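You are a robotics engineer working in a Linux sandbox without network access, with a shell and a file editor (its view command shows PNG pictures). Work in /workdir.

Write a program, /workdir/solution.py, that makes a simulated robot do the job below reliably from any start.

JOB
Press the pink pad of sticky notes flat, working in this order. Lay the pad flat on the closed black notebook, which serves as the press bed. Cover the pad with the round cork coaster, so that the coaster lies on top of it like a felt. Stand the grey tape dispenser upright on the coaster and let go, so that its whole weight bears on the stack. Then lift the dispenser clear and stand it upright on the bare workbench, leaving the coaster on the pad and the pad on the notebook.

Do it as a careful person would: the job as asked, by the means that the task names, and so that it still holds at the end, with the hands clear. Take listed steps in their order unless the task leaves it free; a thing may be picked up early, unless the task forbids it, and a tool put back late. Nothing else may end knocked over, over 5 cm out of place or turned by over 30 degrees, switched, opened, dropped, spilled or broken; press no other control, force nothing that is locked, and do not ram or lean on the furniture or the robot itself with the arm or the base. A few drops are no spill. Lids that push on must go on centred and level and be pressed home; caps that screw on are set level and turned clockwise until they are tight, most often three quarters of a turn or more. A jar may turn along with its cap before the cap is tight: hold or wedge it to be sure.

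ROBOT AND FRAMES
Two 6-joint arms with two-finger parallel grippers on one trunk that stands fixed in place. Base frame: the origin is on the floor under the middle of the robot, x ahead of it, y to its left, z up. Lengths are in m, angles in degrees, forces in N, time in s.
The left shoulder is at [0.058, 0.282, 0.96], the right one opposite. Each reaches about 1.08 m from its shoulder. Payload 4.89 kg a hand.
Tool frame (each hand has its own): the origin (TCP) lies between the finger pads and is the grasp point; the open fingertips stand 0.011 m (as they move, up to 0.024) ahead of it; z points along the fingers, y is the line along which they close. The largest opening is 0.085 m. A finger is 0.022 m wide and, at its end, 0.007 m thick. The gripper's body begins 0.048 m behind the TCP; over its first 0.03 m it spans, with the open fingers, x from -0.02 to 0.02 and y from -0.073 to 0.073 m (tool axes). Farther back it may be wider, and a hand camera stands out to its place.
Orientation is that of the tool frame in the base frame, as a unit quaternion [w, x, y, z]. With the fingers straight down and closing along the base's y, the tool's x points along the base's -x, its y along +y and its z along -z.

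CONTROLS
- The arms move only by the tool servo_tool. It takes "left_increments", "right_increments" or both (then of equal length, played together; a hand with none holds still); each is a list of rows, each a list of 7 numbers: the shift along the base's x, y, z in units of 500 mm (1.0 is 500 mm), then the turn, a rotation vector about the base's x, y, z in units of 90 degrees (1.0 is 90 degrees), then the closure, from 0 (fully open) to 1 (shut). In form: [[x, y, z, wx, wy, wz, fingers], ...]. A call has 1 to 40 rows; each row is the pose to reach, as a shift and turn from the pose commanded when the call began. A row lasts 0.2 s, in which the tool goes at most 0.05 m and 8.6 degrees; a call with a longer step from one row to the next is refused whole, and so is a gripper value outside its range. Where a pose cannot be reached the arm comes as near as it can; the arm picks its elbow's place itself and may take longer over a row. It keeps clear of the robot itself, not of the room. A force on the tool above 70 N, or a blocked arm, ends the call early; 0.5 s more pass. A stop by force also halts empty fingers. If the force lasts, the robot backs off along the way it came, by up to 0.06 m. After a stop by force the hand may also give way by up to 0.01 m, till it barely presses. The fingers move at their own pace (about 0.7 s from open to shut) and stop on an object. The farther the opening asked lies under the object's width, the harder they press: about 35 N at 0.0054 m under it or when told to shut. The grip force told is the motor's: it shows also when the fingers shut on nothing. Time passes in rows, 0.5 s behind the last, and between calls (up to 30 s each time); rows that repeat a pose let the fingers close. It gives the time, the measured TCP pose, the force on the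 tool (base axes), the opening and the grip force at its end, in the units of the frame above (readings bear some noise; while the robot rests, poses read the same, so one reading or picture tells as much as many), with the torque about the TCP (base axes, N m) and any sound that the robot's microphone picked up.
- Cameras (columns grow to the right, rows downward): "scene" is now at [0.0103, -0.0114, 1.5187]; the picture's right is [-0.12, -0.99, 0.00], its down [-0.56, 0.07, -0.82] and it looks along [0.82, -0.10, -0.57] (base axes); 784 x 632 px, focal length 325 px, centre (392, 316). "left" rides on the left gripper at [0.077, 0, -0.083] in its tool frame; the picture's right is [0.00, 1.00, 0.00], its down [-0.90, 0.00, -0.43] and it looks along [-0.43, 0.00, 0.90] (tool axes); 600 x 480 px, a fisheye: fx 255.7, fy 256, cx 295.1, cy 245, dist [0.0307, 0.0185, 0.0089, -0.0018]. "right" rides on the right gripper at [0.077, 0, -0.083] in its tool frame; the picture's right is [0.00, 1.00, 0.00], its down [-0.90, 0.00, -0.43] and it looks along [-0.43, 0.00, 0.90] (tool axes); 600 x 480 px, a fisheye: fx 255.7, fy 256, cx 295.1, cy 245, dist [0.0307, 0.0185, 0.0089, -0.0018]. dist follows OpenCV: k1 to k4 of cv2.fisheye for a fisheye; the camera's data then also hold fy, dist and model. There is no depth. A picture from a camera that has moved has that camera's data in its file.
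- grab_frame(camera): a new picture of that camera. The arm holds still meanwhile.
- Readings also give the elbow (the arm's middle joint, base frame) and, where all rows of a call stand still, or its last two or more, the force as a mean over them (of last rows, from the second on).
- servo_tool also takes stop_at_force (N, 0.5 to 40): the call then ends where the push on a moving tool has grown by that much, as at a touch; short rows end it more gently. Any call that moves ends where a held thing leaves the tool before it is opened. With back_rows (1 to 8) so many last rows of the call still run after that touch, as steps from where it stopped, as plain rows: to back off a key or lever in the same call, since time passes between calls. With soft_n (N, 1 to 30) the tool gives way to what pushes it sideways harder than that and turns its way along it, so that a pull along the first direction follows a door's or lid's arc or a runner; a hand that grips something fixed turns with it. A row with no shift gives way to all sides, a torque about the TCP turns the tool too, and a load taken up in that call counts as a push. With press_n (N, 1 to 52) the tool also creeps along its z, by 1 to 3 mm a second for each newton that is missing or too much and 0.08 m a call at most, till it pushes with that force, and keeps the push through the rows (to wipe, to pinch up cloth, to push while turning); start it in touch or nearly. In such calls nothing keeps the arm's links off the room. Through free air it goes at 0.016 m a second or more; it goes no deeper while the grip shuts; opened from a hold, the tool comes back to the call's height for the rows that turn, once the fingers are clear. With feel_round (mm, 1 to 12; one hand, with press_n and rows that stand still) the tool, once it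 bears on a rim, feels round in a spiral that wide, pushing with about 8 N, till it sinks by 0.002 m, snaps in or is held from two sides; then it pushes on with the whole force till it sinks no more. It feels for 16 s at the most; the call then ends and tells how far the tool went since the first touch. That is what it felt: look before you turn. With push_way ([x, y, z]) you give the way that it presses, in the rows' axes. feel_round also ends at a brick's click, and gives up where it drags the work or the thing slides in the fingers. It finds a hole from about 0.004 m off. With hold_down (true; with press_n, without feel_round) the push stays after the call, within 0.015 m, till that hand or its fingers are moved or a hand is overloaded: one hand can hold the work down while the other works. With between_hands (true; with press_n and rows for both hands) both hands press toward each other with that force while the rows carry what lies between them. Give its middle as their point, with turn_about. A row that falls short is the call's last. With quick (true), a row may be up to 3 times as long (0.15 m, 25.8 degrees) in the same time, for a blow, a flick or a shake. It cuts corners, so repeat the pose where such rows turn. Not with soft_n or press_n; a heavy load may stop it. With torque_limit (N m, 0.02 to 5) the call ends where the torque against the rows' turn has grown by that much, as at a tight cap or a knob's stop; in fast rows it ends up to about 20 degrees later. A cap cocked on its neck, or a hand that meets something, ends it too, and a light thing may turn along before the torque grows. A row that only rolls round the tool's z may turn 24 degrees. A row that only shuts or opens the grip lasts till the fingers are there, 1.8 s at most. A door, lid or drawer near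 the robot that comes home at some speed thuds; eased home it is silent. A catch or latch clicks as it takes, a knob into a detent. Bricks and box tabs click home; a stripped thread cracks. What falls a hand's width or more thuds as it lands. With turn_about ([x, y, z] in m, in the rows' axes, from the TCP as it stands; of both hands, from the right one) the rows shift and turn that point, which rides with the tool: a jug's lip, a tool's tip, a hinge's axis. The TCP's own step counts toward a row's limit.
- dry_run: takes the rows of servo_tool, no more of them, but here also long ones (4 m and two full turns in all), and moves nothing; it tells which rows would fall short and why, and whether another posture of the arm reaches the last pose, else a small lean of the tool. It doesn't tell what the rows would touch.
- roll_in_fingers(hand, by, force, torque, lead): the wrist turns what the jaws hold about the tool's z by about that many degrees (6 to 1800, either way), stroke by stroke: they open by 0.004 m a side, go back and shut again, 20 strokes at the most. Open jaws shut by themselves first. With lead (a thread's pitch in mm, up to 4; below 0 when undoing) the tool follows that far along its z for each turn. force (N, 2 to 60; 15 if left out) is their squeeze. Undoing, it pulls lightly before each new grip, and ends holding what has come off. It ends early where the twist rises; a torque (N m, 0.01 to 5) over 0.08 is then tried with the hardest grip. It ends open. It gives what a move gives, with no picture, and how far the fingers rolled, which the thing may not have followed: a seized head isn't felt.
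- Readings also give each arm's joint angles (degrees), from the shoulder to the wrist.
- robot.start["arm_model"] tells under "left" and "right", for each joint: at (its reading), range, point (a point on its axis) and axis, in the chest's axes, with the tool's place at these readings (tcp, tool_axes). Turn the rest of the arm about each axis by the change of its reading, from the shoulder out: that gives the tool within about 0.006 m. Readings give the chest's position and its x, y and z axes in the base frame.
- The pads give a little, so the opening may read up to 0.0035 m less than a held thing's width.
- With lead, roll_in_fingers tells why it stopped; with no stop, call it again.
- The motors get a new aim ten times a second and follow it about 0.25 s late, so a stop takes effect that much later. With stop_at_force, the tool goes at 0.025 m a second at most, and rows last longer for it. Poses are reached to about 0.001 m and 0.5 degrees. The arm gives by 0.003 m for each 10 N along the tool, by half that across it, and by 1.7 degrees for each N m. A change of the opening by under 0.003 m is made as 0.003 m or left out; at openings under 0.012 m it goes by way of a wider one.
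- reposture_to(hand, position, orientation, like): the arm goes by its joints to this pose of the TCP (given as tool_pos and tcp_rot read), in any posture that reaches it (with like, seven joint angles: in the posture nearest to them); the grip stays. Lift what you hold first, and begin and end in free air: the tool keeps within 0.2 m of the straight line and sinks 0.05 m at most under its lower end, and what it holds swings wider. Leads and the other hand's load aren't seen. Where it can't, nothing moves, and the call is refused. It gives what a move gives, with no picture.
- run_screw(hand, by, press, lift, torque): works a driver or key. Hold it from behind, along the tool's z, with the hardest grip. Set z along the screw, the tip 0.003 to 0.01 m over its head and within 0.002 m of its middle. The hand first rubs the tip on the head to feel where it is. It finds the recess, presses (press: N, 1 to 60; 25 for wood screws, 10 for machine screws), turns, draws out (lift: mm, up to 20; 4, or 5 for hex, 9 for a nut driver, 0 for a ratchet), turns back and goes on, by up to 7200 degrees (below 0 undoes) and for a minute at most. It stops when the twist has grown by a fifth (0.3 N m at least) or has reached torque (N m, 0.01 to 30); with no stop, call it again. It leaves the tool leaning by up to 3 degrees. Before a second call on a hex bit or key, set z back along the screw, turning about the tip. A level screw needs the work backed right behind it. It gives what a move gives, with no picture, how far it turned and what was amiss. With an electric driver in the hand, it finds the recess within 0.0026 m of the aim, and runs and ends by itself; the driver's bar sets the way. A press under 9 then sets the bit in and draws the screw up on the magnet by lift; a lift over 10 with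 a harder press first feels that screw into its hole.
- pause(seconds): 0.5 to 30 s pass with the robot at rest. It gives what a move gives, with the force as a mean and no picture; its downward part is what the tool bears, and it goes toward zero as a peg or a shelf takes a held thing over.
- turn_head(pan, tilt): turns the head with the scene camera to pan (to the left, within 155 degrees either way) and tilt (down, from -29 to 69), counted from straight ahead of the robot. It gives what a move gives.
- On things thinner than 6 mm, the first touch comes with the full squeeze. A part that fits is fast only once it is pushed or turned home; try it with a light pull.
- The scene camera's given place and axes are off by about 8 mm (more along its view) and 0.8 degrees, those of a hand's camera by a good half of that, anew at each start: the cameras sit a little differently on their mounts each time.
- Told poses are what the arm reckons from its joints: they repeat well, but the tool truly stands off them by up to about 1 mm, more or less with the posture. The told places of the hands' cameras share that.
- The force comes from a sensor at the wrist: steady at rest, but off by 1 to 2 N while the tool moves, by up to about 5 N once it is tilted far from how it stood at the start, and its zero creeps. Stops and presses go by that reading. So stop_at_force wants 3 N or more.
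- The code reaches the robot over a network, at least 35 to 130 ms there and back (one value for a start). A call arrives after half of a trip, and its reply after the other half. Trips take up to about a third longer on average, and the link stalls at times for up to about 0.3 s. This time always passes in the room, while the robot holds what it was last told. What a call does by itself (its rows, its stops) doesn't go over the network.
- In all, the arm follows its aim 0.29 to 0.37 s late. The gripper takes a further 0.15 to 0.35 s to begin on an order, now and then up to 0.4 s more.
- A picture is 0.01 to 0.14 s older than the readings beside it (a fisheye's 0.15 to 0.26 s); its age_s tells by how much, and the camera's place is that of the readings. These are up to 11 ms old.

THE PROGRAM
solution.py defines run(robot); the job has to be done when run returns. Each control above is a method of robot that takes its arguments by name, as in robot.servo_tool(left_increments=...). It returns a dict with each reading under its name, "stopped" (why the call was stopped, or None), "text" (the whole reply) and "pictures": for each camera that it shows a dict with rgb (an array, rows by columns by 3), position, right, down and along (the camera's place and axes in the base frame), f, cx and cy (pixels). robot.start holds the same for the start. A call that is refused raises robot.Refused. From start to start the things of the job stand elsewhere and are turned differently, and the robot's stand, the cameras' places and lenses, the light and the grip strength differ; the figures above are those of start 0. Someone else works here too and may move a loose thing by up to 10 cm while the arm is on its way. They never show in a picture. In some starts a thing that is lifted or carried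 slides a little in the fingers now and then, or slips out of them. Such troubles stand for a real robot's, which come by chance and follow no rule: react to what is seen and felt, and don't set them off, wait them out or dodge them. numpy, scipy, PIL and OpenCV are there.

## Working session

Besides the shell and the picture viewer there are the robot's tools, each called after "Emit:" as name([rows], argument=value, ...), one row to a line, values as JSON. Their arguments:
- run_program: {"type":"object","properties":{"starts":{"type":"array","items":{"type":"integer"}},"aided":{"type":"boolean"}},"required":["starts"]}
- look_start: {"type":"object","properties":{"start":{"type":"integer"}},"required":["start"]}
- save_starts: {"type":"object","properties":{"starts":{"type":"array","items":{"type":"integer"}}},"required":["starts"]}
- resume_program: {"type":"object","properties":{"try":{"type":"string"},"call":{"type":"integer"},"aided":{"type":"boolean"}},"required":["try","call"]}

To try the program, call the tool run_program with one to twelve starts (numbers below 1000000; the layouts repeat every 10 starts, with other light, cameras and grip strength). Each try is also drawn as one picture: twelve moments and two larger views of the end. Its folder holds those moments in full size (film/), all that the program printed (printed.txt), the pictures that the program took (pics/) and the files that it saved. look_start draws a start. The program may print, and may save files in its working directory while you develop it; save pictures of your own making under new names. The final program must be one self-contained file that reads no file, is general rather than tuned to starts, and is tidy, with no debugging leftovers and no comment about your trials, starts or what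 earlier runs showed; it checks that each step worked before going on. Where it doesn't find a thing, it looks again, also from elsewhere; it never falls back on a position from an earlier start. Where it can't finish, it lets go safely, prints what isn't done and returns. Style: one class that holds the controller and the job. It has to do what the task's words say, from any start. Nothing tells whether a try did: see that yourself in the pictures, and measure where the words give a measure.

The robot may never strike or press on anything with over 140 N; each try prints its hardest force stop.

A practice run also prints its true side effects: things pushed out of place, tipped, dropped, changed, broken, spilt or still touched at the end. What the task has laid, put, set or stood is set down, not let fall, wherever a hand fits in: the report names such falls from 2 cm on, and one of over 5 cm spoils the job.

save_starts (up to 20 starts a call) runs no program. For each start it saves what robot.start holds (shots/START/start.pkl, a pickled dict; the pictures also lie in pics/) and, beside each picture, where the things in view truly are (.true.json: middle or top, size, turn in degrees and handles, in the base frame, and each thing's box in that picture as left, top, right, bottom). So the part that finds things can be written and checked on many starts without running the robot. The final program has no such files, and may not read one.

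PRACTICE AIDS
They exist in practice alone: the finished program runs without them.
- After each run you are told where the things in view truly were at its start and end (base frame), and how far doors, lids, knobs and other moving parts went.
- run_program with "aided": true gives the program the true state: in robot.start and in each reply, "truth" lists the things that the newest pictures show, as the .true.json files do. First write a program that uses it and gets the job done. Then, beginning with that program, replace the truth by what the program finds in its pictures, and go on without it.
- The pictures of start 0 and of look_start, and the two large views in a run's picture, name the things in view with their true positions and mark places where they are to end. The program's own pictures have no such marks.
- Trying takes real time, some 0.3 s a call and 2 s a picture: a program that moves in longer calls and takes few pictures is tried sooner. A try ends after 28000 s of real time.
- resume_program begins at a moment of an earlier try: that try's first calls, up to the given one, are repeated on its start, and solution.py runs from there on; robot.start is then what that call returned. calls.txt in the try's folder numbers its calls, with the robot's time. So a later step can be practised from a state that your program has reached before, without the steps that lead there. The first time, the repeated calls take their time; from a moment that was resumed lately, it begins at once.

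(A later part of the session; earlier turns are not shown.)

View /workdir/runs/027_start626/film.png

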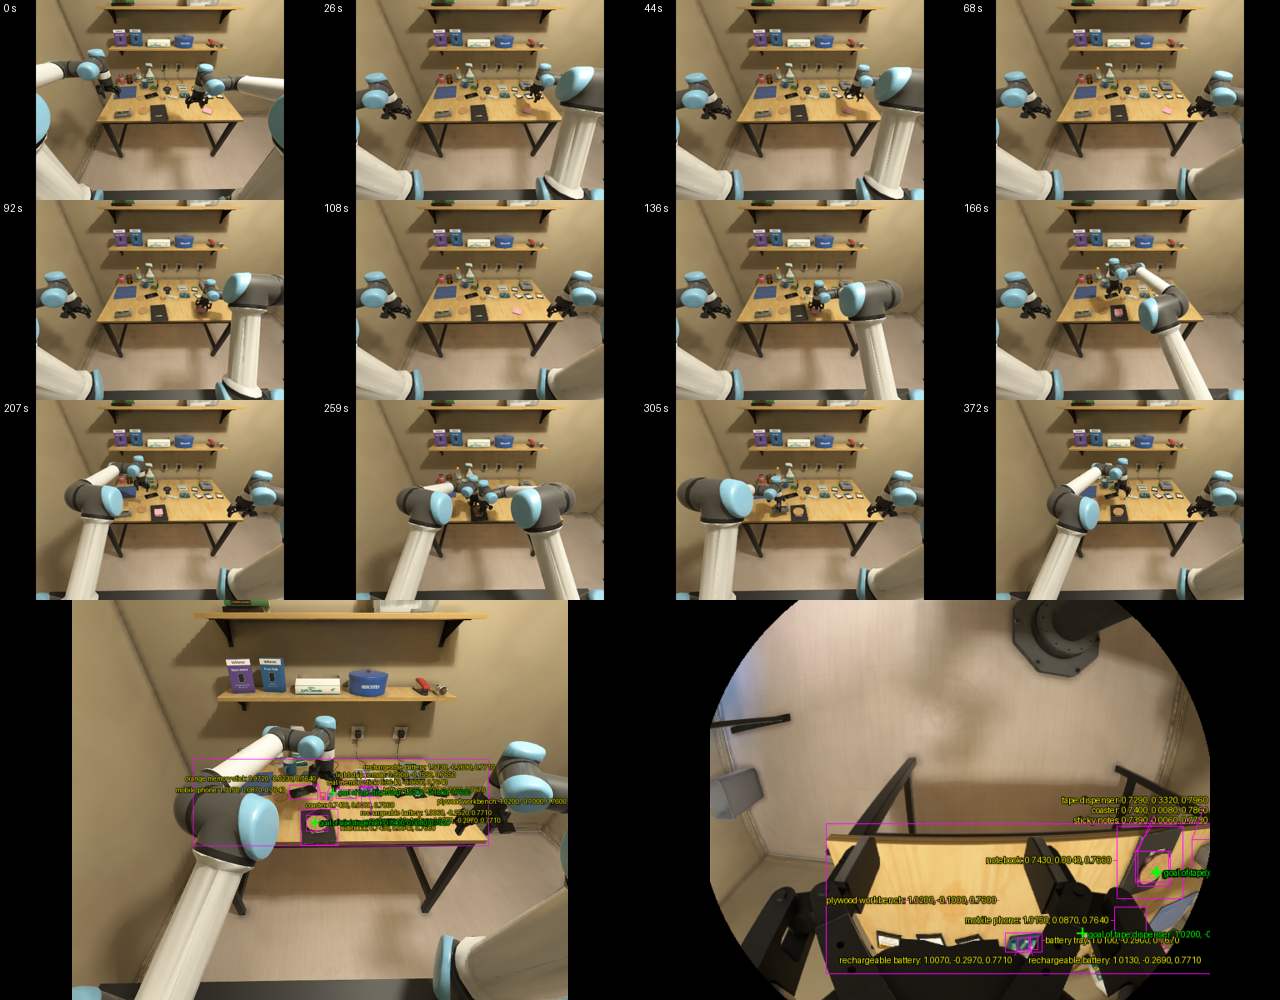

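```bash
cd /workdir; ls runs/027_start626 runs/027_start626/film; sed -n 1,80p runs/027_start626/calls.txt | cut -c1-220; cat dev/hooks.py; cat dev/build.sh; cat dev/brief.py
```

```text
runs/027_start626:
calls.txt
film
film.png
pics
printed.txt
solution.py

runs/027_start626/film:
00_0s.png
01_26s.png
02_44s.png
03_68s.png
04_92s.png
05_108s.png
06_136s.png
07_166s.png
08_207s.png
09_259s.png
10_305s.png
11_372s.png
1 2.5 s servo_tool
2 2.5 s grab_frame
3 2.6 s grab_frame
4 5.1 s servo_tool
5 5.2 s grab_frame
6 5.3 s grab_frame
7 9.8 s servo_tool
8 12.2 s servo_tool
9 14.1 s servo_tool
10 16.5 s servo_tool
11 17.4 s servo_tool
12 18.9 s servo_tool
13 20.6 s servo_tool
14 22.0 s servo_tool
15 22.1 s grab_frame
16 25.8 s servo_tool
17 25.8 s grab_frame
18 29.4 s servo_tool
19 29.4 s grab_frame
20 32.9 s servo_tool
21 34.2 s servo_tool
22 34.2 s grab_frame
23 35.1 s servo_tool
24 38.6 s servo_tool
25 38.7 s grab_frame
26 42.4 s servo_tool
27 42.5 s grab_frame
28 44.4 s servo_tool
29 46.5 s servo_tool
30 46.5 s grab_frame
31 47.8 s servo_tool
32 49.6 s servo_tool
33 51.5 s servo_tool
34 53.2 s servo_tool
35 54.8 s servo_tool
36 56.5 s servo_tool
37 58.9 s servo_tool
38 61.8 s servo_tool
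39 61.8 s grab_frame
40 63.9 s servo_tool
41 64.0 s grab_frame
42 67.7 s servo_tool
43 70.5 s servo_tool
44 70.6 s grab_frame
45 74.3 s servo_tool
46 74.3 s grab_frame
47 75.7 s servo_tool
48 75.8 s grab_frame
49 79.5 s servo_tool
50 79.5 s grab_frame
51 81.5 s servo_tool
52 83.5 s servo_tool
53 83.6 s grab_frame
54 84.9 s servo_tool
55 86.7 s servo_tool
56 88.4 s servo_tool
57 89.8 s servo_tool
58 91.5 s servo_tool
59 93.2 s servo_tool
60 94.9 s servo_tool
61 96.5 s servo_tool
62 99.2 s servo_tool
63 102.0 s servo_tool
64 102.1 s grab_frame
65 104.2 s servo_tool
66 104.2 s grab_frame
67 107.9 s servo_tool
68 110.8 s servo_tool
69 110.8 s grab_frame
70 114.0 s servo_tool
71 114.0 s grab_frame
72 115.3 s servo_tool
73 115.4 s grab_frame
74 118.6 s servo_tool
75 118.6 s grab_frame
76 120.5 s servo_tool
77 122.6 s servo_tool
78 122.7 s grab_frame
79 124.0 s servo_tool
80 125.8 s servo_tool


# ======== development hooks ========
import pickle, traceback
_TN={'pad':'sticky notes','notebook':'notebook','coaster':'coaster','dispenser':'tape dispenser'}
class _Spy:
    def __init__(s,r):
        s.r=r; s.start=r.start; s.Refused=r.Refused; s.truth={}; s.n=0; s.f=open('log.txt','w'); s.note(r.start); s.clock=0; s.pics=[]
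    def log(s,*a): print(*a,file=s.f,flush=True)
    def note(s,r):
        for x in r.get('truth') or []:
            if x['name'] in _TN.values():
                o=s.truth.get(x['name'])
                if o and (np.linalg.norm(np.subtract(o['centre'],x['centre']))>0.0015 or o['tilt']!=x['tilt']): s.log('      TRUTH',x['name'],x['centre'],x['yaw'],'tilt',x['tilt'])
                s.truth[x['name']]=x
    def __getattr__(s,k):
        def f(**kw):
            s.n+=1
            r=getattr(s.r,k)(**kw)
            if k=='grab_frame': s.log(f'{s.n:3d} pic',kw['camera'])
            else:
                hs=[h for h in HANDS if h+'_increments' in kw]
                s.log(f"{s.n:3d} {r['clock']:.0f}s",k[:5],*[f"{h[0]}{len(kw[h+'_increments'])} {r[h+'_tool_pos']} F{r[h+'_ft_force']} w{r[h+'_width']} g{r[h+'_grasp_force']}" for h in hs],('T%s'%r[hs[0]+'_torque'] if len(hs)==1 and r[hs[0]+'_grasp_force']>4 else ''),(r['stopped'] or '').replace('the force on the tool changed by as much as was asked','TOUCH')[:(40 if 'as was asked' in (r['stopped'] or '') else 300)])
            s.note(r); return r
        return f
class _Dev(PadPress):
    def look(s,hand):
        v=super().look(hand)
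        p={k:v[k] for k in ('position','right','down','along','f','fy','cx','cy','dist')}; p['png']=cv2.imencode('.png',v['rgb'])[1]
        s.robot.pics.append(dict(n=s.robot.n,hand=hand,pic=p,reading={k:x for k,x in s.reading.items() if k.startswith(('left_','right_'))},truth=dict(s.robot.truth),mount=dict(s.mount),bench=s.bench,place={k:x.copy() for k,x in s.place.items()},foot=dict(s.foot),wood=dict(s.wood),held=s.held))
        return v
    def match(s,view,name,foot,near,radius):
        r=super().match(view,name,foot,near,radius); s._m=r; return r
    def locate(s,view,name,near,radius,foot=None):
        r=super().locate(view,name,near,radius,foot)
        if foot is None:
            t=s.robot.truth.get(_TN[name])
            if r:
                e='' if not t else 'err %.1f %.1f %.1f'%(*(1e3*(r['place'][:2]-t['centre'][:2])),wrap(r['place'][2]-t['yaw'],{'pad':90,'coaster':1e-6}.get(name,180)))
                s.robot.log('      see',name,np.round(r['place'],3),'foot %.3f score %.2f n %d'%(r['foot'],r['score'],len(r['edge']['z'])),e)
            elif radius<0.3: s.robot.log('      MISS',name,'%.2f'%s._m[0],np.round(s._m[1],3))
        return r
    def mind_slide(s,may_regrip):
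        try: return super().mind_slide(may_regrip)
        finally:
            if s.held: s.robot.log('      slide %.1f'%(1e3*(s.position(s.held[1][0])[2]-s.grip_height-s.foot['dispenser'])),'true %.1f'%(1e3*(s.position(s.held[1][0])[2]-s.grip_height+0.036-s.robot.truth['tape dispenser']['centre'][2])) if s.robot.truth else '')
    def stray_pink(s,hand):
        r=super().stray_pink(hand); s.robot.log('      stray %.1f cm2'%(r*1e4)); return r
    def squeeze(s):
        r=super().squeeze(); s.robot.log('      squeeze %.1f rim %.1f'%(r,500*apart(s.position('left'),s.position('right')))); return r
    def confirm(s,hand,name,tolerance):
        ms=[]; m=s.match
        def f(*a):
            r=m(*a); ms.append(round(r[0],2)); return r
        s.match=f
        try: return super().confirm(hand,name,tolerance)
        finally: del s.match; s.robot.log('      confirm',name,ms)
    def carry_leg(s,leg):
        name,hands=s.held
        d=_DROPS.get(name)
        if d:
            ref=s.place[{'pad':'notebook','coaster':'pad','dispenser':'coaster'}[name]]
            f=(lambda p: s.distance_to('notebook',p)) if name=='pad' else (lambda p: apart(p,ref))
            a,b=f(s.place[name][:2]),f(s.place[name][:2]+leg[:2])
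            if a>d[0]>=b:
                t=(a-d.pop(0))/(a-b); super().carry_leg(t*leg)
                s.robot.log('   DROP',name,f(s.place[name][:2]))
                if name=='coaster': s.spread(0.004)
                else: s.set_opening(hands,OPEN)
                s.wait(hands); raise RuntimeError('test drop')
        return super().carry_leg(leg)
_DROPS={}
def _wrap(n):
    def f(s,*a,**k):
        if n=='calibrate' and a[0] in s.calibrated: return
        s.robot.log('>>',n,*[(x if np.ndim(x)<2 else str(np.round(x[[0,-1]],3).tolist())) for x in a if not callable(x) and not isinstance(x,list)])
        try: r=getattr(PadPress,n)(s,*a,**k)
        except Exception as e:
            s.robot.log('!!',n,repr(e)); raise
        if n=='calibrate': s.robot.log('   mount',np.round(s.mount[a[0]]*1e3,1))
        if n in('measure_bench','touch_bench'): s.robot.log('   bench',s.bench)
        return r
    setattr(_Dev,n,f)
for _n in ('lay_pad','cover_pad','weigh_down','put_away','measure_bench','touch_bench','calibrate','push_coaster','check_things','clasp_coaster','grasp','carry','set_down','recover','clear_coaster','clear_dispenser'): _wrap(_n)
def run(robot):
    spy=_Spy(robot)
    try: _Dev(spy).run()
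    except Exception: traceback.print_exc(); print(traceback.format_exc())
    pickle.dump(spy.pics,open('log.pkl','wb'))
cat /workdir/dev/job.py /workdir/dev/hooks.py > /workdir/solution.py
import sys,re
# brief.py RUN [from-pattern] [max events]
L=open(f'runs/{sys.argv[1]}/log.txt').read().split('\n')
out=[];last={}
on=len(sys.argv)<3
for l in L:
    if not on and re.search(sys.argv[2],l): on=True
    if 'TRUTH' in l: last[l.split('[')[0].split()[-1]]=re.sub(r'\s+',' ',l.split('TRUTH')[1]).replace('sticky notes','pad').replace('tape ','').replace(', ',',').replace('0.','.')
    elif on and (l.startswith(('>> push','>> clasp','>> grasp','>> check','>> clear','!!')) or 'DROP' in l):
        out+=['{'+x.strip()+'}' for x in last.values()]; last={}
        out.append(re.sub(r'(\d\.\d{3})\d+',r'\1',l.strip()).replace('RuntimeError',''))
    elif not on: last={}
print(' '.join(out[:int(sys.argv[3]) if len(sys.argv)>3 else 99]))
```

```bash
cd /workdir; sh dev/build.sh; tail -3 solution.py
```

```text
    try: _Dev(spy).run()
    except Exception: traceback.print_exc(); print(traceback.format_exc())
    pickle.dump(spy.pics,open('log.pkl','wb'))
```

Emit:
run_program(starts=[622,626,627,628], aided=true)

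```text
start 622: the program ran to its end; ended at 385 s after 240 calls; force stops 0; side effects: none; picture: runs/028_start622/film.png
truly, at the start (base frame, m): sticky notes middle [0.713, -0.42, 0.765], turned -108.0 degrees; notebook middle [0.739, -0.108, 0.766], turned 95.0 degrees; coaster middle [0.747, 0.094, 0.763], turned -57.0 degrees; tape dispenser middle [0.748, 0.329, 0.796], turned -87.0 degrees; plywood workbench top [0.97, -0.15, 0.76], turned 180.0 degrees; rechargeable battery middle [0.957, -0.347, 0.771], turned -12.0 degrees; rechargeable battery middle [0.964, -0.376, 0.771], turned -167.0 degrees; rechargeable battery middle [0.956, -0.301, 0.771], turned -176.0 degrees; remote dim key middle [0.932, -0.238, 0.771], slid to -0.0 (shut 0.0, open 0.002); battery tray middle [0.96, -0.34, 0.767], turned 180.0 degrees; rechargeable battery middle [0.963, -0.318, 0.771], turned -177.0 degrees; spare drive middle [0.959, -0.493, 0.763], turned 22.0 degrees; light strip remote middle [0.94, -0.205, 0.765], turned 180.0 degrees
truly, at the end (base frame, m): sticky notes middle [0.739, -0.106, 0.778], turned -84.0 degrees; notebook middle [0.739, -0.108, 0.766], turned 95.0 degrees; coaster middle [0.739, -0.107, 0.786], turned -54.0 degrees; tape dispenser middle [0.749, 0.327, 0.796], turned -85.0 degrees; plywood workbench top [0.97, -0.15, 0.76], turned 180.0 degrees; teal memory stick middle [0.914, -0.11, 0.764], turned -108.0 degrees; orange memory stick middle [0.922, -0.073, 0.764], turned -76.0 degrees; remote power key middle [0.957, -0.177, 0.771], slid to -0.0 (shut 0.0, open 0.002); remote colour key middle [0.945, -0.207, 0.771], slid to -0.0 (shut 0.0, open 0.002); light strip remote middle [0.94, -0.205, 0.765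], turned 180.0 degrees; remote dim key middle [0.932, -0.238, 0.771], slid to -0.0 (shut 0.0, open 0.002); mobile phone middle [0.965, 0.037, 0.764], turned -156.0 degrees; rechargeable battery middle [0.956, -0.301, 0.771], turned -176.0 degrees; rechargeable battery middle [0.963, -0.318, 0.771], turned -177.0 degrees; wireless charging pad middle [1.072, -0.15, 0.764], turned 180.0 degrees; battery tray middle [0.96, -0.34, 0.767], turned 180.0 degrees
truly, parts that move: remote dim key slides from 0 (shut) to 2 (open) mm: -0 at the start, -0 to -0 on the way, -0 at the end; copier power key slides from 0 (shut) to 2 (open) mm: -0 at the start, -0 to -0 on the way, -0 at the end; remote colour key slides from 0 (shut) to 2 (open) mm: -0 at the start, -0 to -0 on the way, -0 at the end; remote power key slides from 0 (shut) to 2 (open) mm: -0 at the start, -0 to -0 on the way, -0 at the end
While trying to stand the dispenser on the coaster: the dispenser slid in the fingers.
The pad has been pressed.

start 626: the program ran to its end; ended at 496 s after 318 calls; force stops 0; side effects: none; picture: runs/028_start626/film.png
truly, at the start (base frame, m): sticky notes middle [0.766, -0.462, 0.765], turned -121.0 degrees; notebook middle [0.743, 0.004, 0.766], turned 96.0 degrees; coaster middle [0.777, 0.157, 0.763], turned 88.0 degrees; tape dispenser middle [0.719, 0.332, 0.796], turned 99.0 degrees; plywood workbench top [1.02, -0.1, 0.76], turned 180.0 degrees
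truly, at the end (base frame, m): sticky notes middle [0.741, 0.005, 0.778], turned -85.0 degrees; notebook middle [0.743, 0.004, 0.766], turned 96.0 degrees; coaster middle [0.742, 0.008, 0.786], turned 90.0 degrees; tape dispenser middle [0.729, 0.333, 0.796], turned 99.0 degrees; plywood workbench top [1.02, -0.1, 0.76], turned 180.0 degrees; teal memory stick middle [0.964, -0.06, 0.764], turned -108.0 degrees; orange memory stick middle [0.972, -0.023, 0.764], turned -76.0 degrees; remote power key middle [1.007, -0.127, 0.771], slid to -0.0 (shut 0.0, open 0.002); light strip remote middle [0.99, -0.155, 0.765], turned 180.0 degrees; remote colour key middle [0.995, -0.157, 0.771], slid to -0.0 (shut 0.0, open 0.002); remote dim key middle [0.982, -0.188, 0.771], slid to -0.0 (shut 0.0, open 0.002); mobile phone middle [1.015, 0.087, 0.764], turned -156.0 degrees; rechargeable battery middle [1.006, -0.252, 0.771], turned -176.0 degrees; rechargeable battery middle [1.013, -0.269, 0.771], turned -177.0 degrees; battery tray middle [1.01, -0.29, 0.767], turned 180.0 degrees; rechargeable battery middle [1.007, -0.297, 0.771], turned -12.0 degrees
truly, parts that move: copier power key slides from 0 (shut) to 2 (open) mm: -0 at the start, -0 to -0 on the way, -0 at the end; copier copy key slides from 0 (shut) to 2 (open) mm: -0 at the start, -0 to -0 on the way, -0 at the end; remote dim key slides from 0 (shut) to 2 (open) mm: -0 at the start, -0 to -0 on the way, -0 at the end; remote colour key slides from 0 (shut) to 2 (open) mm: -0 at the start, -0 to -0 on the way, -0 at the end; remote power key slides from 0 (shut) to 2 (open) mm: -0 at the start, -0 to -0 on the way, -0 at the end
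While trying to lay the pad on the notebook: the pad slipped out.
While trying to cover the pad with the coaster: the pad has been moved.
While trying to lay the pad on the notebook: the pad slipped out.
The pad has been pressed.

start 627: the program ran to its end; ended at 424 s after 267 calls; force stops 0; side effects: none; picture: runs/028_start627/film.png
truly, at the start (base frame, m): sticky notes middle [0.677, -0.329, 0.765], turned -88.0 degrees; notebook middle [0.739, -0.073, 0.766], turned 82.0 degrees; coaster middle [0.698, 0.109, 0.763], turned -129.0 degrees; tape dispenser middle [0.827, 0.157, 0.796], turned 96.0 degrees; plywood workbench top [0.97, -0.1, 0.76], turned 180.0 degrees; rechargeable battery middle [0.957, -0.297, 0.771], turned -12.0 degrees; rechargeable battery middle [0.964, -0.326, 0.771], turned -167.0 degrees; rechargeable battery middle [0.956, -0.251, 0.771], turned -176.0 degrees; battery tray middle [0.96, -0.29, 0.767], turned 180.0 degrees; rechargeable battery middle [0.963, -0.268, 0.771], turned -177.0 degrees; spare drive middle [0.959, -0.443, 0.763], turned 22.0 degrees
truly, at the end (base frame, m): sticky notes middle [0.757, -0.093, 0.778], turned -97.0 degrees; notebook middle [0.739, -0.073, 0.766], turned 82.0 degrees; coaster middle [0.757, -0.092, 0.786], turned -130.0 degrees; tape dispenser middle [0.827, 0.157, 0.796], turned 96.0 degrees; plywood workbench top [0.97, -0.1, 0.76], turned 180.0 degrees; teal memory stick middle [0.914, -0.06, 0.764], turned -108.0 degrees; orange memory stick middle [0.922, -0.023, 0.764], turned -76.0 degrees; remote power key middle [0.957, -0.127, 0.771], slid to -0.0 (shut 0.0, open 0.002); remote colour key middle [0.945, -0.157, 0.771], slid to -0.0 (shut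 0.0, open 0.002); light strip remote middle [0.94, -0.155, 0.765], turned 180.0 degrees; remote dim key middle [0.932, -0.188, 0.771], slid to -0.0 (shut 0.0, open 0.002); mobile phone middle [0.965, 0.087, 0.764], turned -156.0 degrees; rechargeable battery middle [0.956, -0.251, 0.771], turned -176.0 degrees; rechargeable battery middle [0.963, -0.268, 0.771], turned -177.0 degrees; wireless charging pad middle [1.072, -0.1, 0.764], turned 180.0 degrees; battery tray middle [0.96, -0.29, 0.767], turned 180.0 degrees
truly, parts that move: copier power key slides from 0 (shut) to 2 (open) mm: -0 at the start, -0 to -0 on the way, -0 at the end; copier copy key slides from 0 (shut) to 2 (open) mm: -0 at the start, -0 to -0 on the way, -0 at the end; remote dim key slides from 0 (shut) to 2 (open) mm: -0 at the start, -0 to -0 on the way, -0 at the end; remote colour key slides from 0 (shut) to 2 (open) mm: -0 at the start, -0 to -0 on the way, -0 at the end; remote power key slides from 0 (shut) to 2 (open) mm: -0 at the start, -0 to -0 on the way, -0 at the end
While trying to cover the pad with the coaster: the pad has been moved.
The pad has been pressed.

start 628: the program ran to its end; ended at 365 s after 233 calls; force stops 0; side effects: none; picture: runs/028_start628/film.png
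truly, at the start (base frame, m): sticky notes middle [0.837, -0.193, 0.765], turned 61.0 degrees; notebook middle [0.758, 0.034, 0.766], turned -84.0 degrees; coaster middle [0.753, 0.209, 0.763], turned 157.0 degrees; tape dispenser middle [0.731, 0.458, 0.796], turned 61.0 degrees; plywood workbench top [0.97, -0.05, 0.76], turned 180.0 degrees
truly, at the end (base frame, m): sticky notes middle [0.752, 0.069, 0.778], turned 97.0 degrees; notebook middle [0.758, 0.034, 0.766], turned -84.0 degrees; coaster middle [0.75, 0.072, 0.786], turned 162.0 degrees; tape dispenser middle [0.73, 0.458, 0.796], turned 62.0 degrees; plywood workbench top [0.97, -0.05, 0.76], turned 180.0 degrees; teal memory stick middle [0.914, -0.01, 0.764], turned -108.0 degrees; orange memory stick middle [0.922, 0.027, 0.764], turned -76.0 degrees; remote power key middle [0.957, -0.077, 0.771], slid to -0.0 (shut 0.0, open 0.002); remote colour key middle [0.945, -0.107, 0.771], slid to -0.0 (shut 0.0, open 0.002); light strip remote middle [0.94, -0.105, 0.765], turned 180.0 degrees; remote dim key middle [0.932, -0.138, 0.771], slid to -0.0 (shut 0.0, open 0.002); mobile phone middle [0.965, 0.137, 0.764], turned -156.0 degrees; rechargeable battery middle [0.956, -0.201, 0.771], turned -176.0 degrees; rechargeable battery middle [0.963, -0.218, 0.771], turned -177.0 degrees; wireless charging pad middle [1.072, -0.05, 0.764], turned 180.0 degrees; battery tray middle [0.96, -0.24, 0.767], turned 180.0 degrees
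truly, parts that move: copier power key slides from 0 (shut) to 2 (open) mm: -0 at the start, -0 to -0 on the way, -0 at the end; copier copy key slides from 0 (shut) to 2 (open) mm: -0 at the start, -0 to -0 on the way, -0 at the end; remote dim key slides from 0 (shut) to 2 (open) mm: -0 at the start, -0 to -0 on the way, -0 at the end; remote colour key slides from 0 (shut) to 2 (open) mm: -0 at the start, -0 to -0 on the way, -0 at the end; remote power key slides from 0 (shut) to 2 (open) mm: -0 at the start, -0 to -0 on the way, -0 at the end
While trying to lay the pad on the notebook: the pad has been moved.
While trying to stand the dispenser on the bare bench: the dispenser slid in the fingers.
The pad has been pressed.
```

```bash
cd /workdir; cp dev/job_v6.py solution.py; cmp solution.py runs/027_start626/solution.py && echo restored; grep -n -B14 -A3 "slipped out" runs/028_start626/log.txt | cut -c1-190 | head -70; echo; for s in 622 627 628; do echo == $s; grep -A16 ">> grasp .* pad" runs/028_start$s/log.txt | grep " servo" | cut -c1-150 | sed -n 4,9p; done
```

```text
restored
63- 36 57s servo r5 [0.7598, -0.3449, 0.7941] F[-0.1, -0.4, -0.2] w0.076 g16.2 T[0.07, -0.01, 0.01] 
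64-      TRUTH sticky notes [0.76, -0.345, 0.783] -112.0 tilt 0
65- 37 59s servo r5 [0.7561, -0.2862, 0.7938] F[0.2, 0.3, -0.2] w0.076 g16.4 T[-0.02, 0.01, -0.01] 
66-      TRUTH sticky notes [0.756, -0.286, 0.783] -107.0 tilt 0
67- 38 60s servo r5 [0.753, -0.228, 0.7946] F[0.1, -0.8, -0.4] w0.076 g16.8 T[0.11, 0.01, -0.01] 
68-      TRUTH sticky notes [0.753, -0.228, 0.784] -103.0 tilt 0
69- 39 62s servo r5 [0.7498, -0.1698, 0.7942] F[0.1, -0.4, -0.4] w0.076 g16.4 T[0.04, 0.01, -0.01] 
70-      TRUTH sticky notes [0.75, -0.17, 0.783] -98.0 tilt 0
71- 40 63s servo r3 [0.7502, -0.1697, 0.807] F[-0.2, -0.1, -0.7] w0.076 g16.7 T[0.03, -0.02, -0.01] 
72-      TRUTH sticky notes [0.75, -0.17, 0.796] -98.0 tilt 0
73- 41 65s servo r5 [0.7463, -0.1111, 0.8064] F[0.0, -0.1, -0.4] w0.076 g16.4 T[0.02, 0.0, 0.0] 
74-      TRUTH sticky notes [0.746, -0.111, 0.791] -94.0 tilt 0
75- 42 67s servo r5 [0.7434, -0.0526, 0.8072] F[-0.1, -0.1, 0.5] w0.0733 g0.1  stopped in row 5 (right hand): the held thing left the tool; the commanded pose is now the measured one
76-      TRUTH sticky notes [0.743, -0.059, 0.778] -90.0 tilt 0
77:!! carry RuntimeError('the pad slipped out')
78:!! lay_pad RuntimeError('the pad slipped out')
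79->> recover
80- 43 69s servo r4 [0.7434, -0.0527, 0.8073] F[-0.2, -0.2, 0.4] w0.0851 g0.0  
81- 44 70s servo r5 [0.7433, -0.0527, 0.909] F[0.2, -0.3, -0.3] w0.0851 g0.0  
--
275-      see notebook [7.3800e-01 7.0000e-03 9.4935e+01] foot 0.759 score 0.94 n 40 err -5.0 3.1 -1.1
276-159 259s servo l3 [0.8245, -0.0122, 0.9495] F[-0.4, -0.1, 0.0] w0.0851 g0.0  
277-160 pic left
278-      see pad [0.802 0.    5.254] foot 0.772 score 1.00 n 72 err 0.5 2.3 -0.7
279->> grasp left pad 5.254350832355335 0 0.0166189300593787 0.073 0.0
280-161 261s servo l7 [0.801, 0.0002, 0.9095] F[0.6, 0.1, 0.3] w0.0851 g0.0  
281-162 263s servo l6 [0.8015, -0.0, 0.8119] F[-0.1, -0.3, 0.5] w0.0851 g0.0  
282-163 pic left
283-      see pad [ 7.990e-01 -2.000e-03  4.586e+00] foot 0.772 score 1.00 n 63 err -2.1 0.4 -1.4
284-164 264s servo l3 [0.799, -0.0012, 0.8128] F[0.2, -0.3, 0.1] w0.0851 g0.0  
285-165 266s servo l6 [0.7987, -0.001, 0.7894] F[-0.1, -0.3, 0.1] w0.0851 g0.0  
286-166 268s servo l4 [0.7986, -0.0011, 0.7896] F[0.4, 0.1, -0.1] w0.076 g16.8 T[-0.01, 0.05, 0.02] 
287->> carry [0.73802282 0.00705699] 0.12022830162192122
288-167 270s servo l4 [0.7988, -0.0012, 0.8078] F[0.0, 0.2, 0.1] w0.0723 g0.1  stopped in row 4 (left hand): the held thing left the tool; the commanded pose is now the measured one
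289:!! carry RuntimeError('the pad slipped out')
290:!! lay_pad RuntimeError('the pad slipped out')
291->> recover
292-168 271s servo l4 [0.7988, -0.0012, 0.8078] F[0.3, 0.0, 0.2] w0.0851 g0.1  
293-169 273s servo l5 [0.7988, -0.0013, 0.9089] F[0.2, -0.1, -0.2] w0.0851 g0.0  

== 622
 32 53s servo r6 [0.7122, -0.4215, 0.7767] F[0.6, 0.0, 0.5] w0.0852 g0.1  
 33 55s servo r4 [0.7122, -0.4215, 0.7769] F[0.2, 0.4, 0.8] w0.0761 g18.8 T[-0.08, 0.02, 0.0] 
 34 56s servo r4 [0.7121, -0.4214, 0.7942] F[0.0, 0.2, -0.6] w0.0761 g18.4 T[-0.01, 0.03, 0.01] 
 35 58s servo r5 [0.7164, -0.3691, 0.7945] F[0.2, 0.4, -0.4] w0.0761 g18.6 T[-0.07, 0.04, 0.01] 
 36 60s servo r5 [0.7202, -0.316, 0.7945] F[0.0, 0.1, -0.3] w0.0761 g18.4 T[0.01, 0.0, 0.01] 
 37 62s servo r5 [0.7252, -0.2638, 0.7952] F[0.1, 0.2, -0.4] w0.0761 g18.6 T[-0.01, 0.02, 0.01] 
== 627
 32 50s servo r6 [0.6776, -0.3296, 0.7762] F[0.5, -0.5, 0.4] w0.0851 g0.1  
 33 52s servo r4 [0.6777, -0.3296, 0.7765] F[0.4, -0.5, 0.0] w0.076 g18.0 T[0.07, 0.06, 0.0] 
 34 53s servo r4 [0.6776, -0.3296, 0.7941] F[0.1, 0.3, 0.1] w0.076 g17.3 T[-0.04, 0.03, -0.01] 
 35 55s servo r5 [0.6893, -0.2775, 0.794] F[0.2, -0.6, -0.1] w0.076 g17.2 T[0.09, 0.02, -0.01] 
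 36 56s servo r5 [0.7016, -0.2261, 0.7942] F[0.3, -0.8, -0.6] w0.076 g17.6 T[0.12, 0.02, 0.0] 
 37 58s servo r3 [0.7015, -0.2262, 0.8078] F[0.8, -0.3, -0.5] w0.076 g17.9 T[0.06, 0.11, -0.02] 
== 628
 32 53s servo r14 [0.5003, -0.4997, 0.9792] F[0.7, -0.2, 0.1] w0.0852 g0.0  
 33 56s servo l10 [0.7883, 0.4488, 0.9488] F[-0.3, 0.9, 0.2] w0.0852 g0.1  
 35 58s servo l9 [0.8113, 0.1836, 0.9496] F[0.0, 0.4, -0.4] w0.0852 g0.2  
 46 76s servo r8 [0.8461, -0.2836, 0.91] F[0.2, 0.0, -0.4] w0.0852 g0.1  
 47 78s servo r7 [0.8457, -0.2833, 0.7988] F[0.9, -0.4, 0.7] w0.0852 g0.0  
 49 79s servo r3 [0.8457, -0.2845, 0.7997] F[0.5, -0.3, -0.2] w0.0852 g0.0  
```

```bash
cd /workdir; ls runs/027_start626/pics | tail -12; python3 - <<'E'
import glob,cv2,numpy as np,re,os
ims=[]
for s in range(620,632):
    d=f'runs/027_start{s}'
    calls=[l.split() for l in open(d+'/calls.txt') if l[0].isdigit()]
    p=[int(c[0]) for c in calls if c[-1]=='pause']
    grabs=[int(c[0]) for c in calls if c[-1]=='grab_frame']
    pics=sorted(f for f in glob.glob(d+'/pics/*.png')+glob.glob(d+'/pics/*.jpg') if not os.path.basename(f).startswith('000'))
    k=[i for i,g in enumerate(grabs) if g>p[-1]][0]
    print(s,p,len(grabs),len(pics),pics[k] if k<len(pics) else None)
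    im=cv2.imread(pics[k]); h,w=im.shape[:2]
    im=cv2.resize(im[int(h*.12):int(h*.72),int(w*.24):int(w*.74)],(320,307))
    cv2.putText(im,str(s),(5,22),0,0.8,(0,255,0),2); ims.append(im)
cv2.imwrite('dev/pressing.png',np.vstack([np.hstack(ims[i:i+4]) for i in (0,4,8)]))
E
```

```text
268_left.json
268_left.png
270_left.json
270_left.png
276_left.json
276_left.png
278_left.json
278_left.png
280_left.json
280_left.png
282_left.json
282_left.png
620 [164] 58 58 runs/027_start620/pics/198_left.png
621 [158] 54 54 runs/027_start621/pics/191_left.png
622 [171] 63 63 runs/027_start622/pics/207_left.png
623 [171] 60 60 runs/027_start623/pics/204_left.png
624 [159] 56 56 runs/027_start624/pics/193_left.png
625 [172] 60 60 runs/027_start625/pics/207_left.png
626 [203] 68 68 runs/027_start626/pics/242_left.png
627 [180] 57 57 runs/027_start627/pics/216_left.png
628 [169] 62 62 runs/027_start628/pics/203_left.png
629 [153] 54 54 runs/027_start629/pics/186_left.png
630 [162] 58 58 runs/027_start630/pics/196_left.png
631 [160] 54 54 runs/027_start631/pics/194_left.png
```

View /workdir/dev/pressing.png

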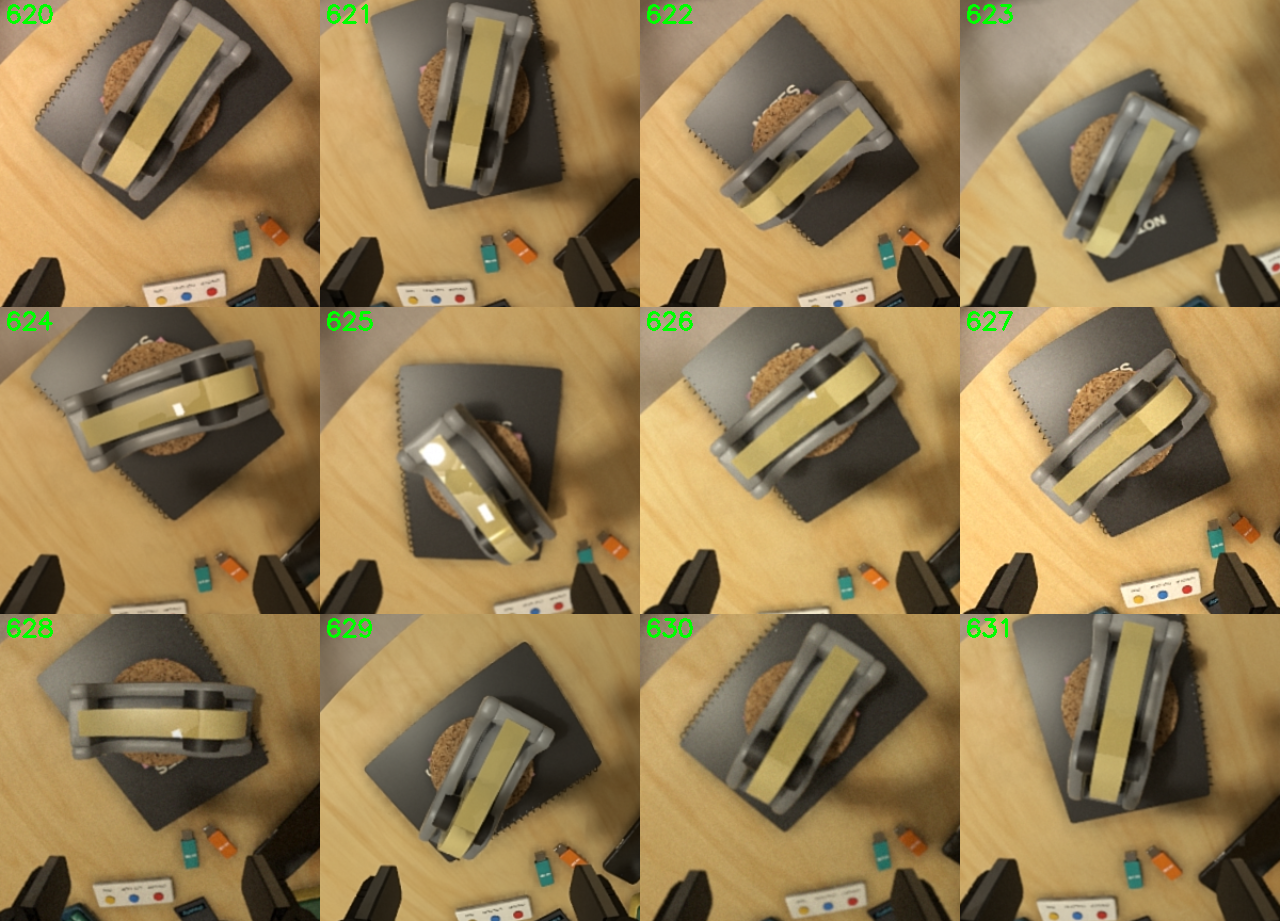

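```bash
cd /workdir; cmp solution.py runs/027_start631/solution.py && echo "solution.py is the tested version"; grep -c "" solution.py; grep -n -i "truth\|pickle\|open(" solution.py
```

```text
solution.py is the tested version
1106
```

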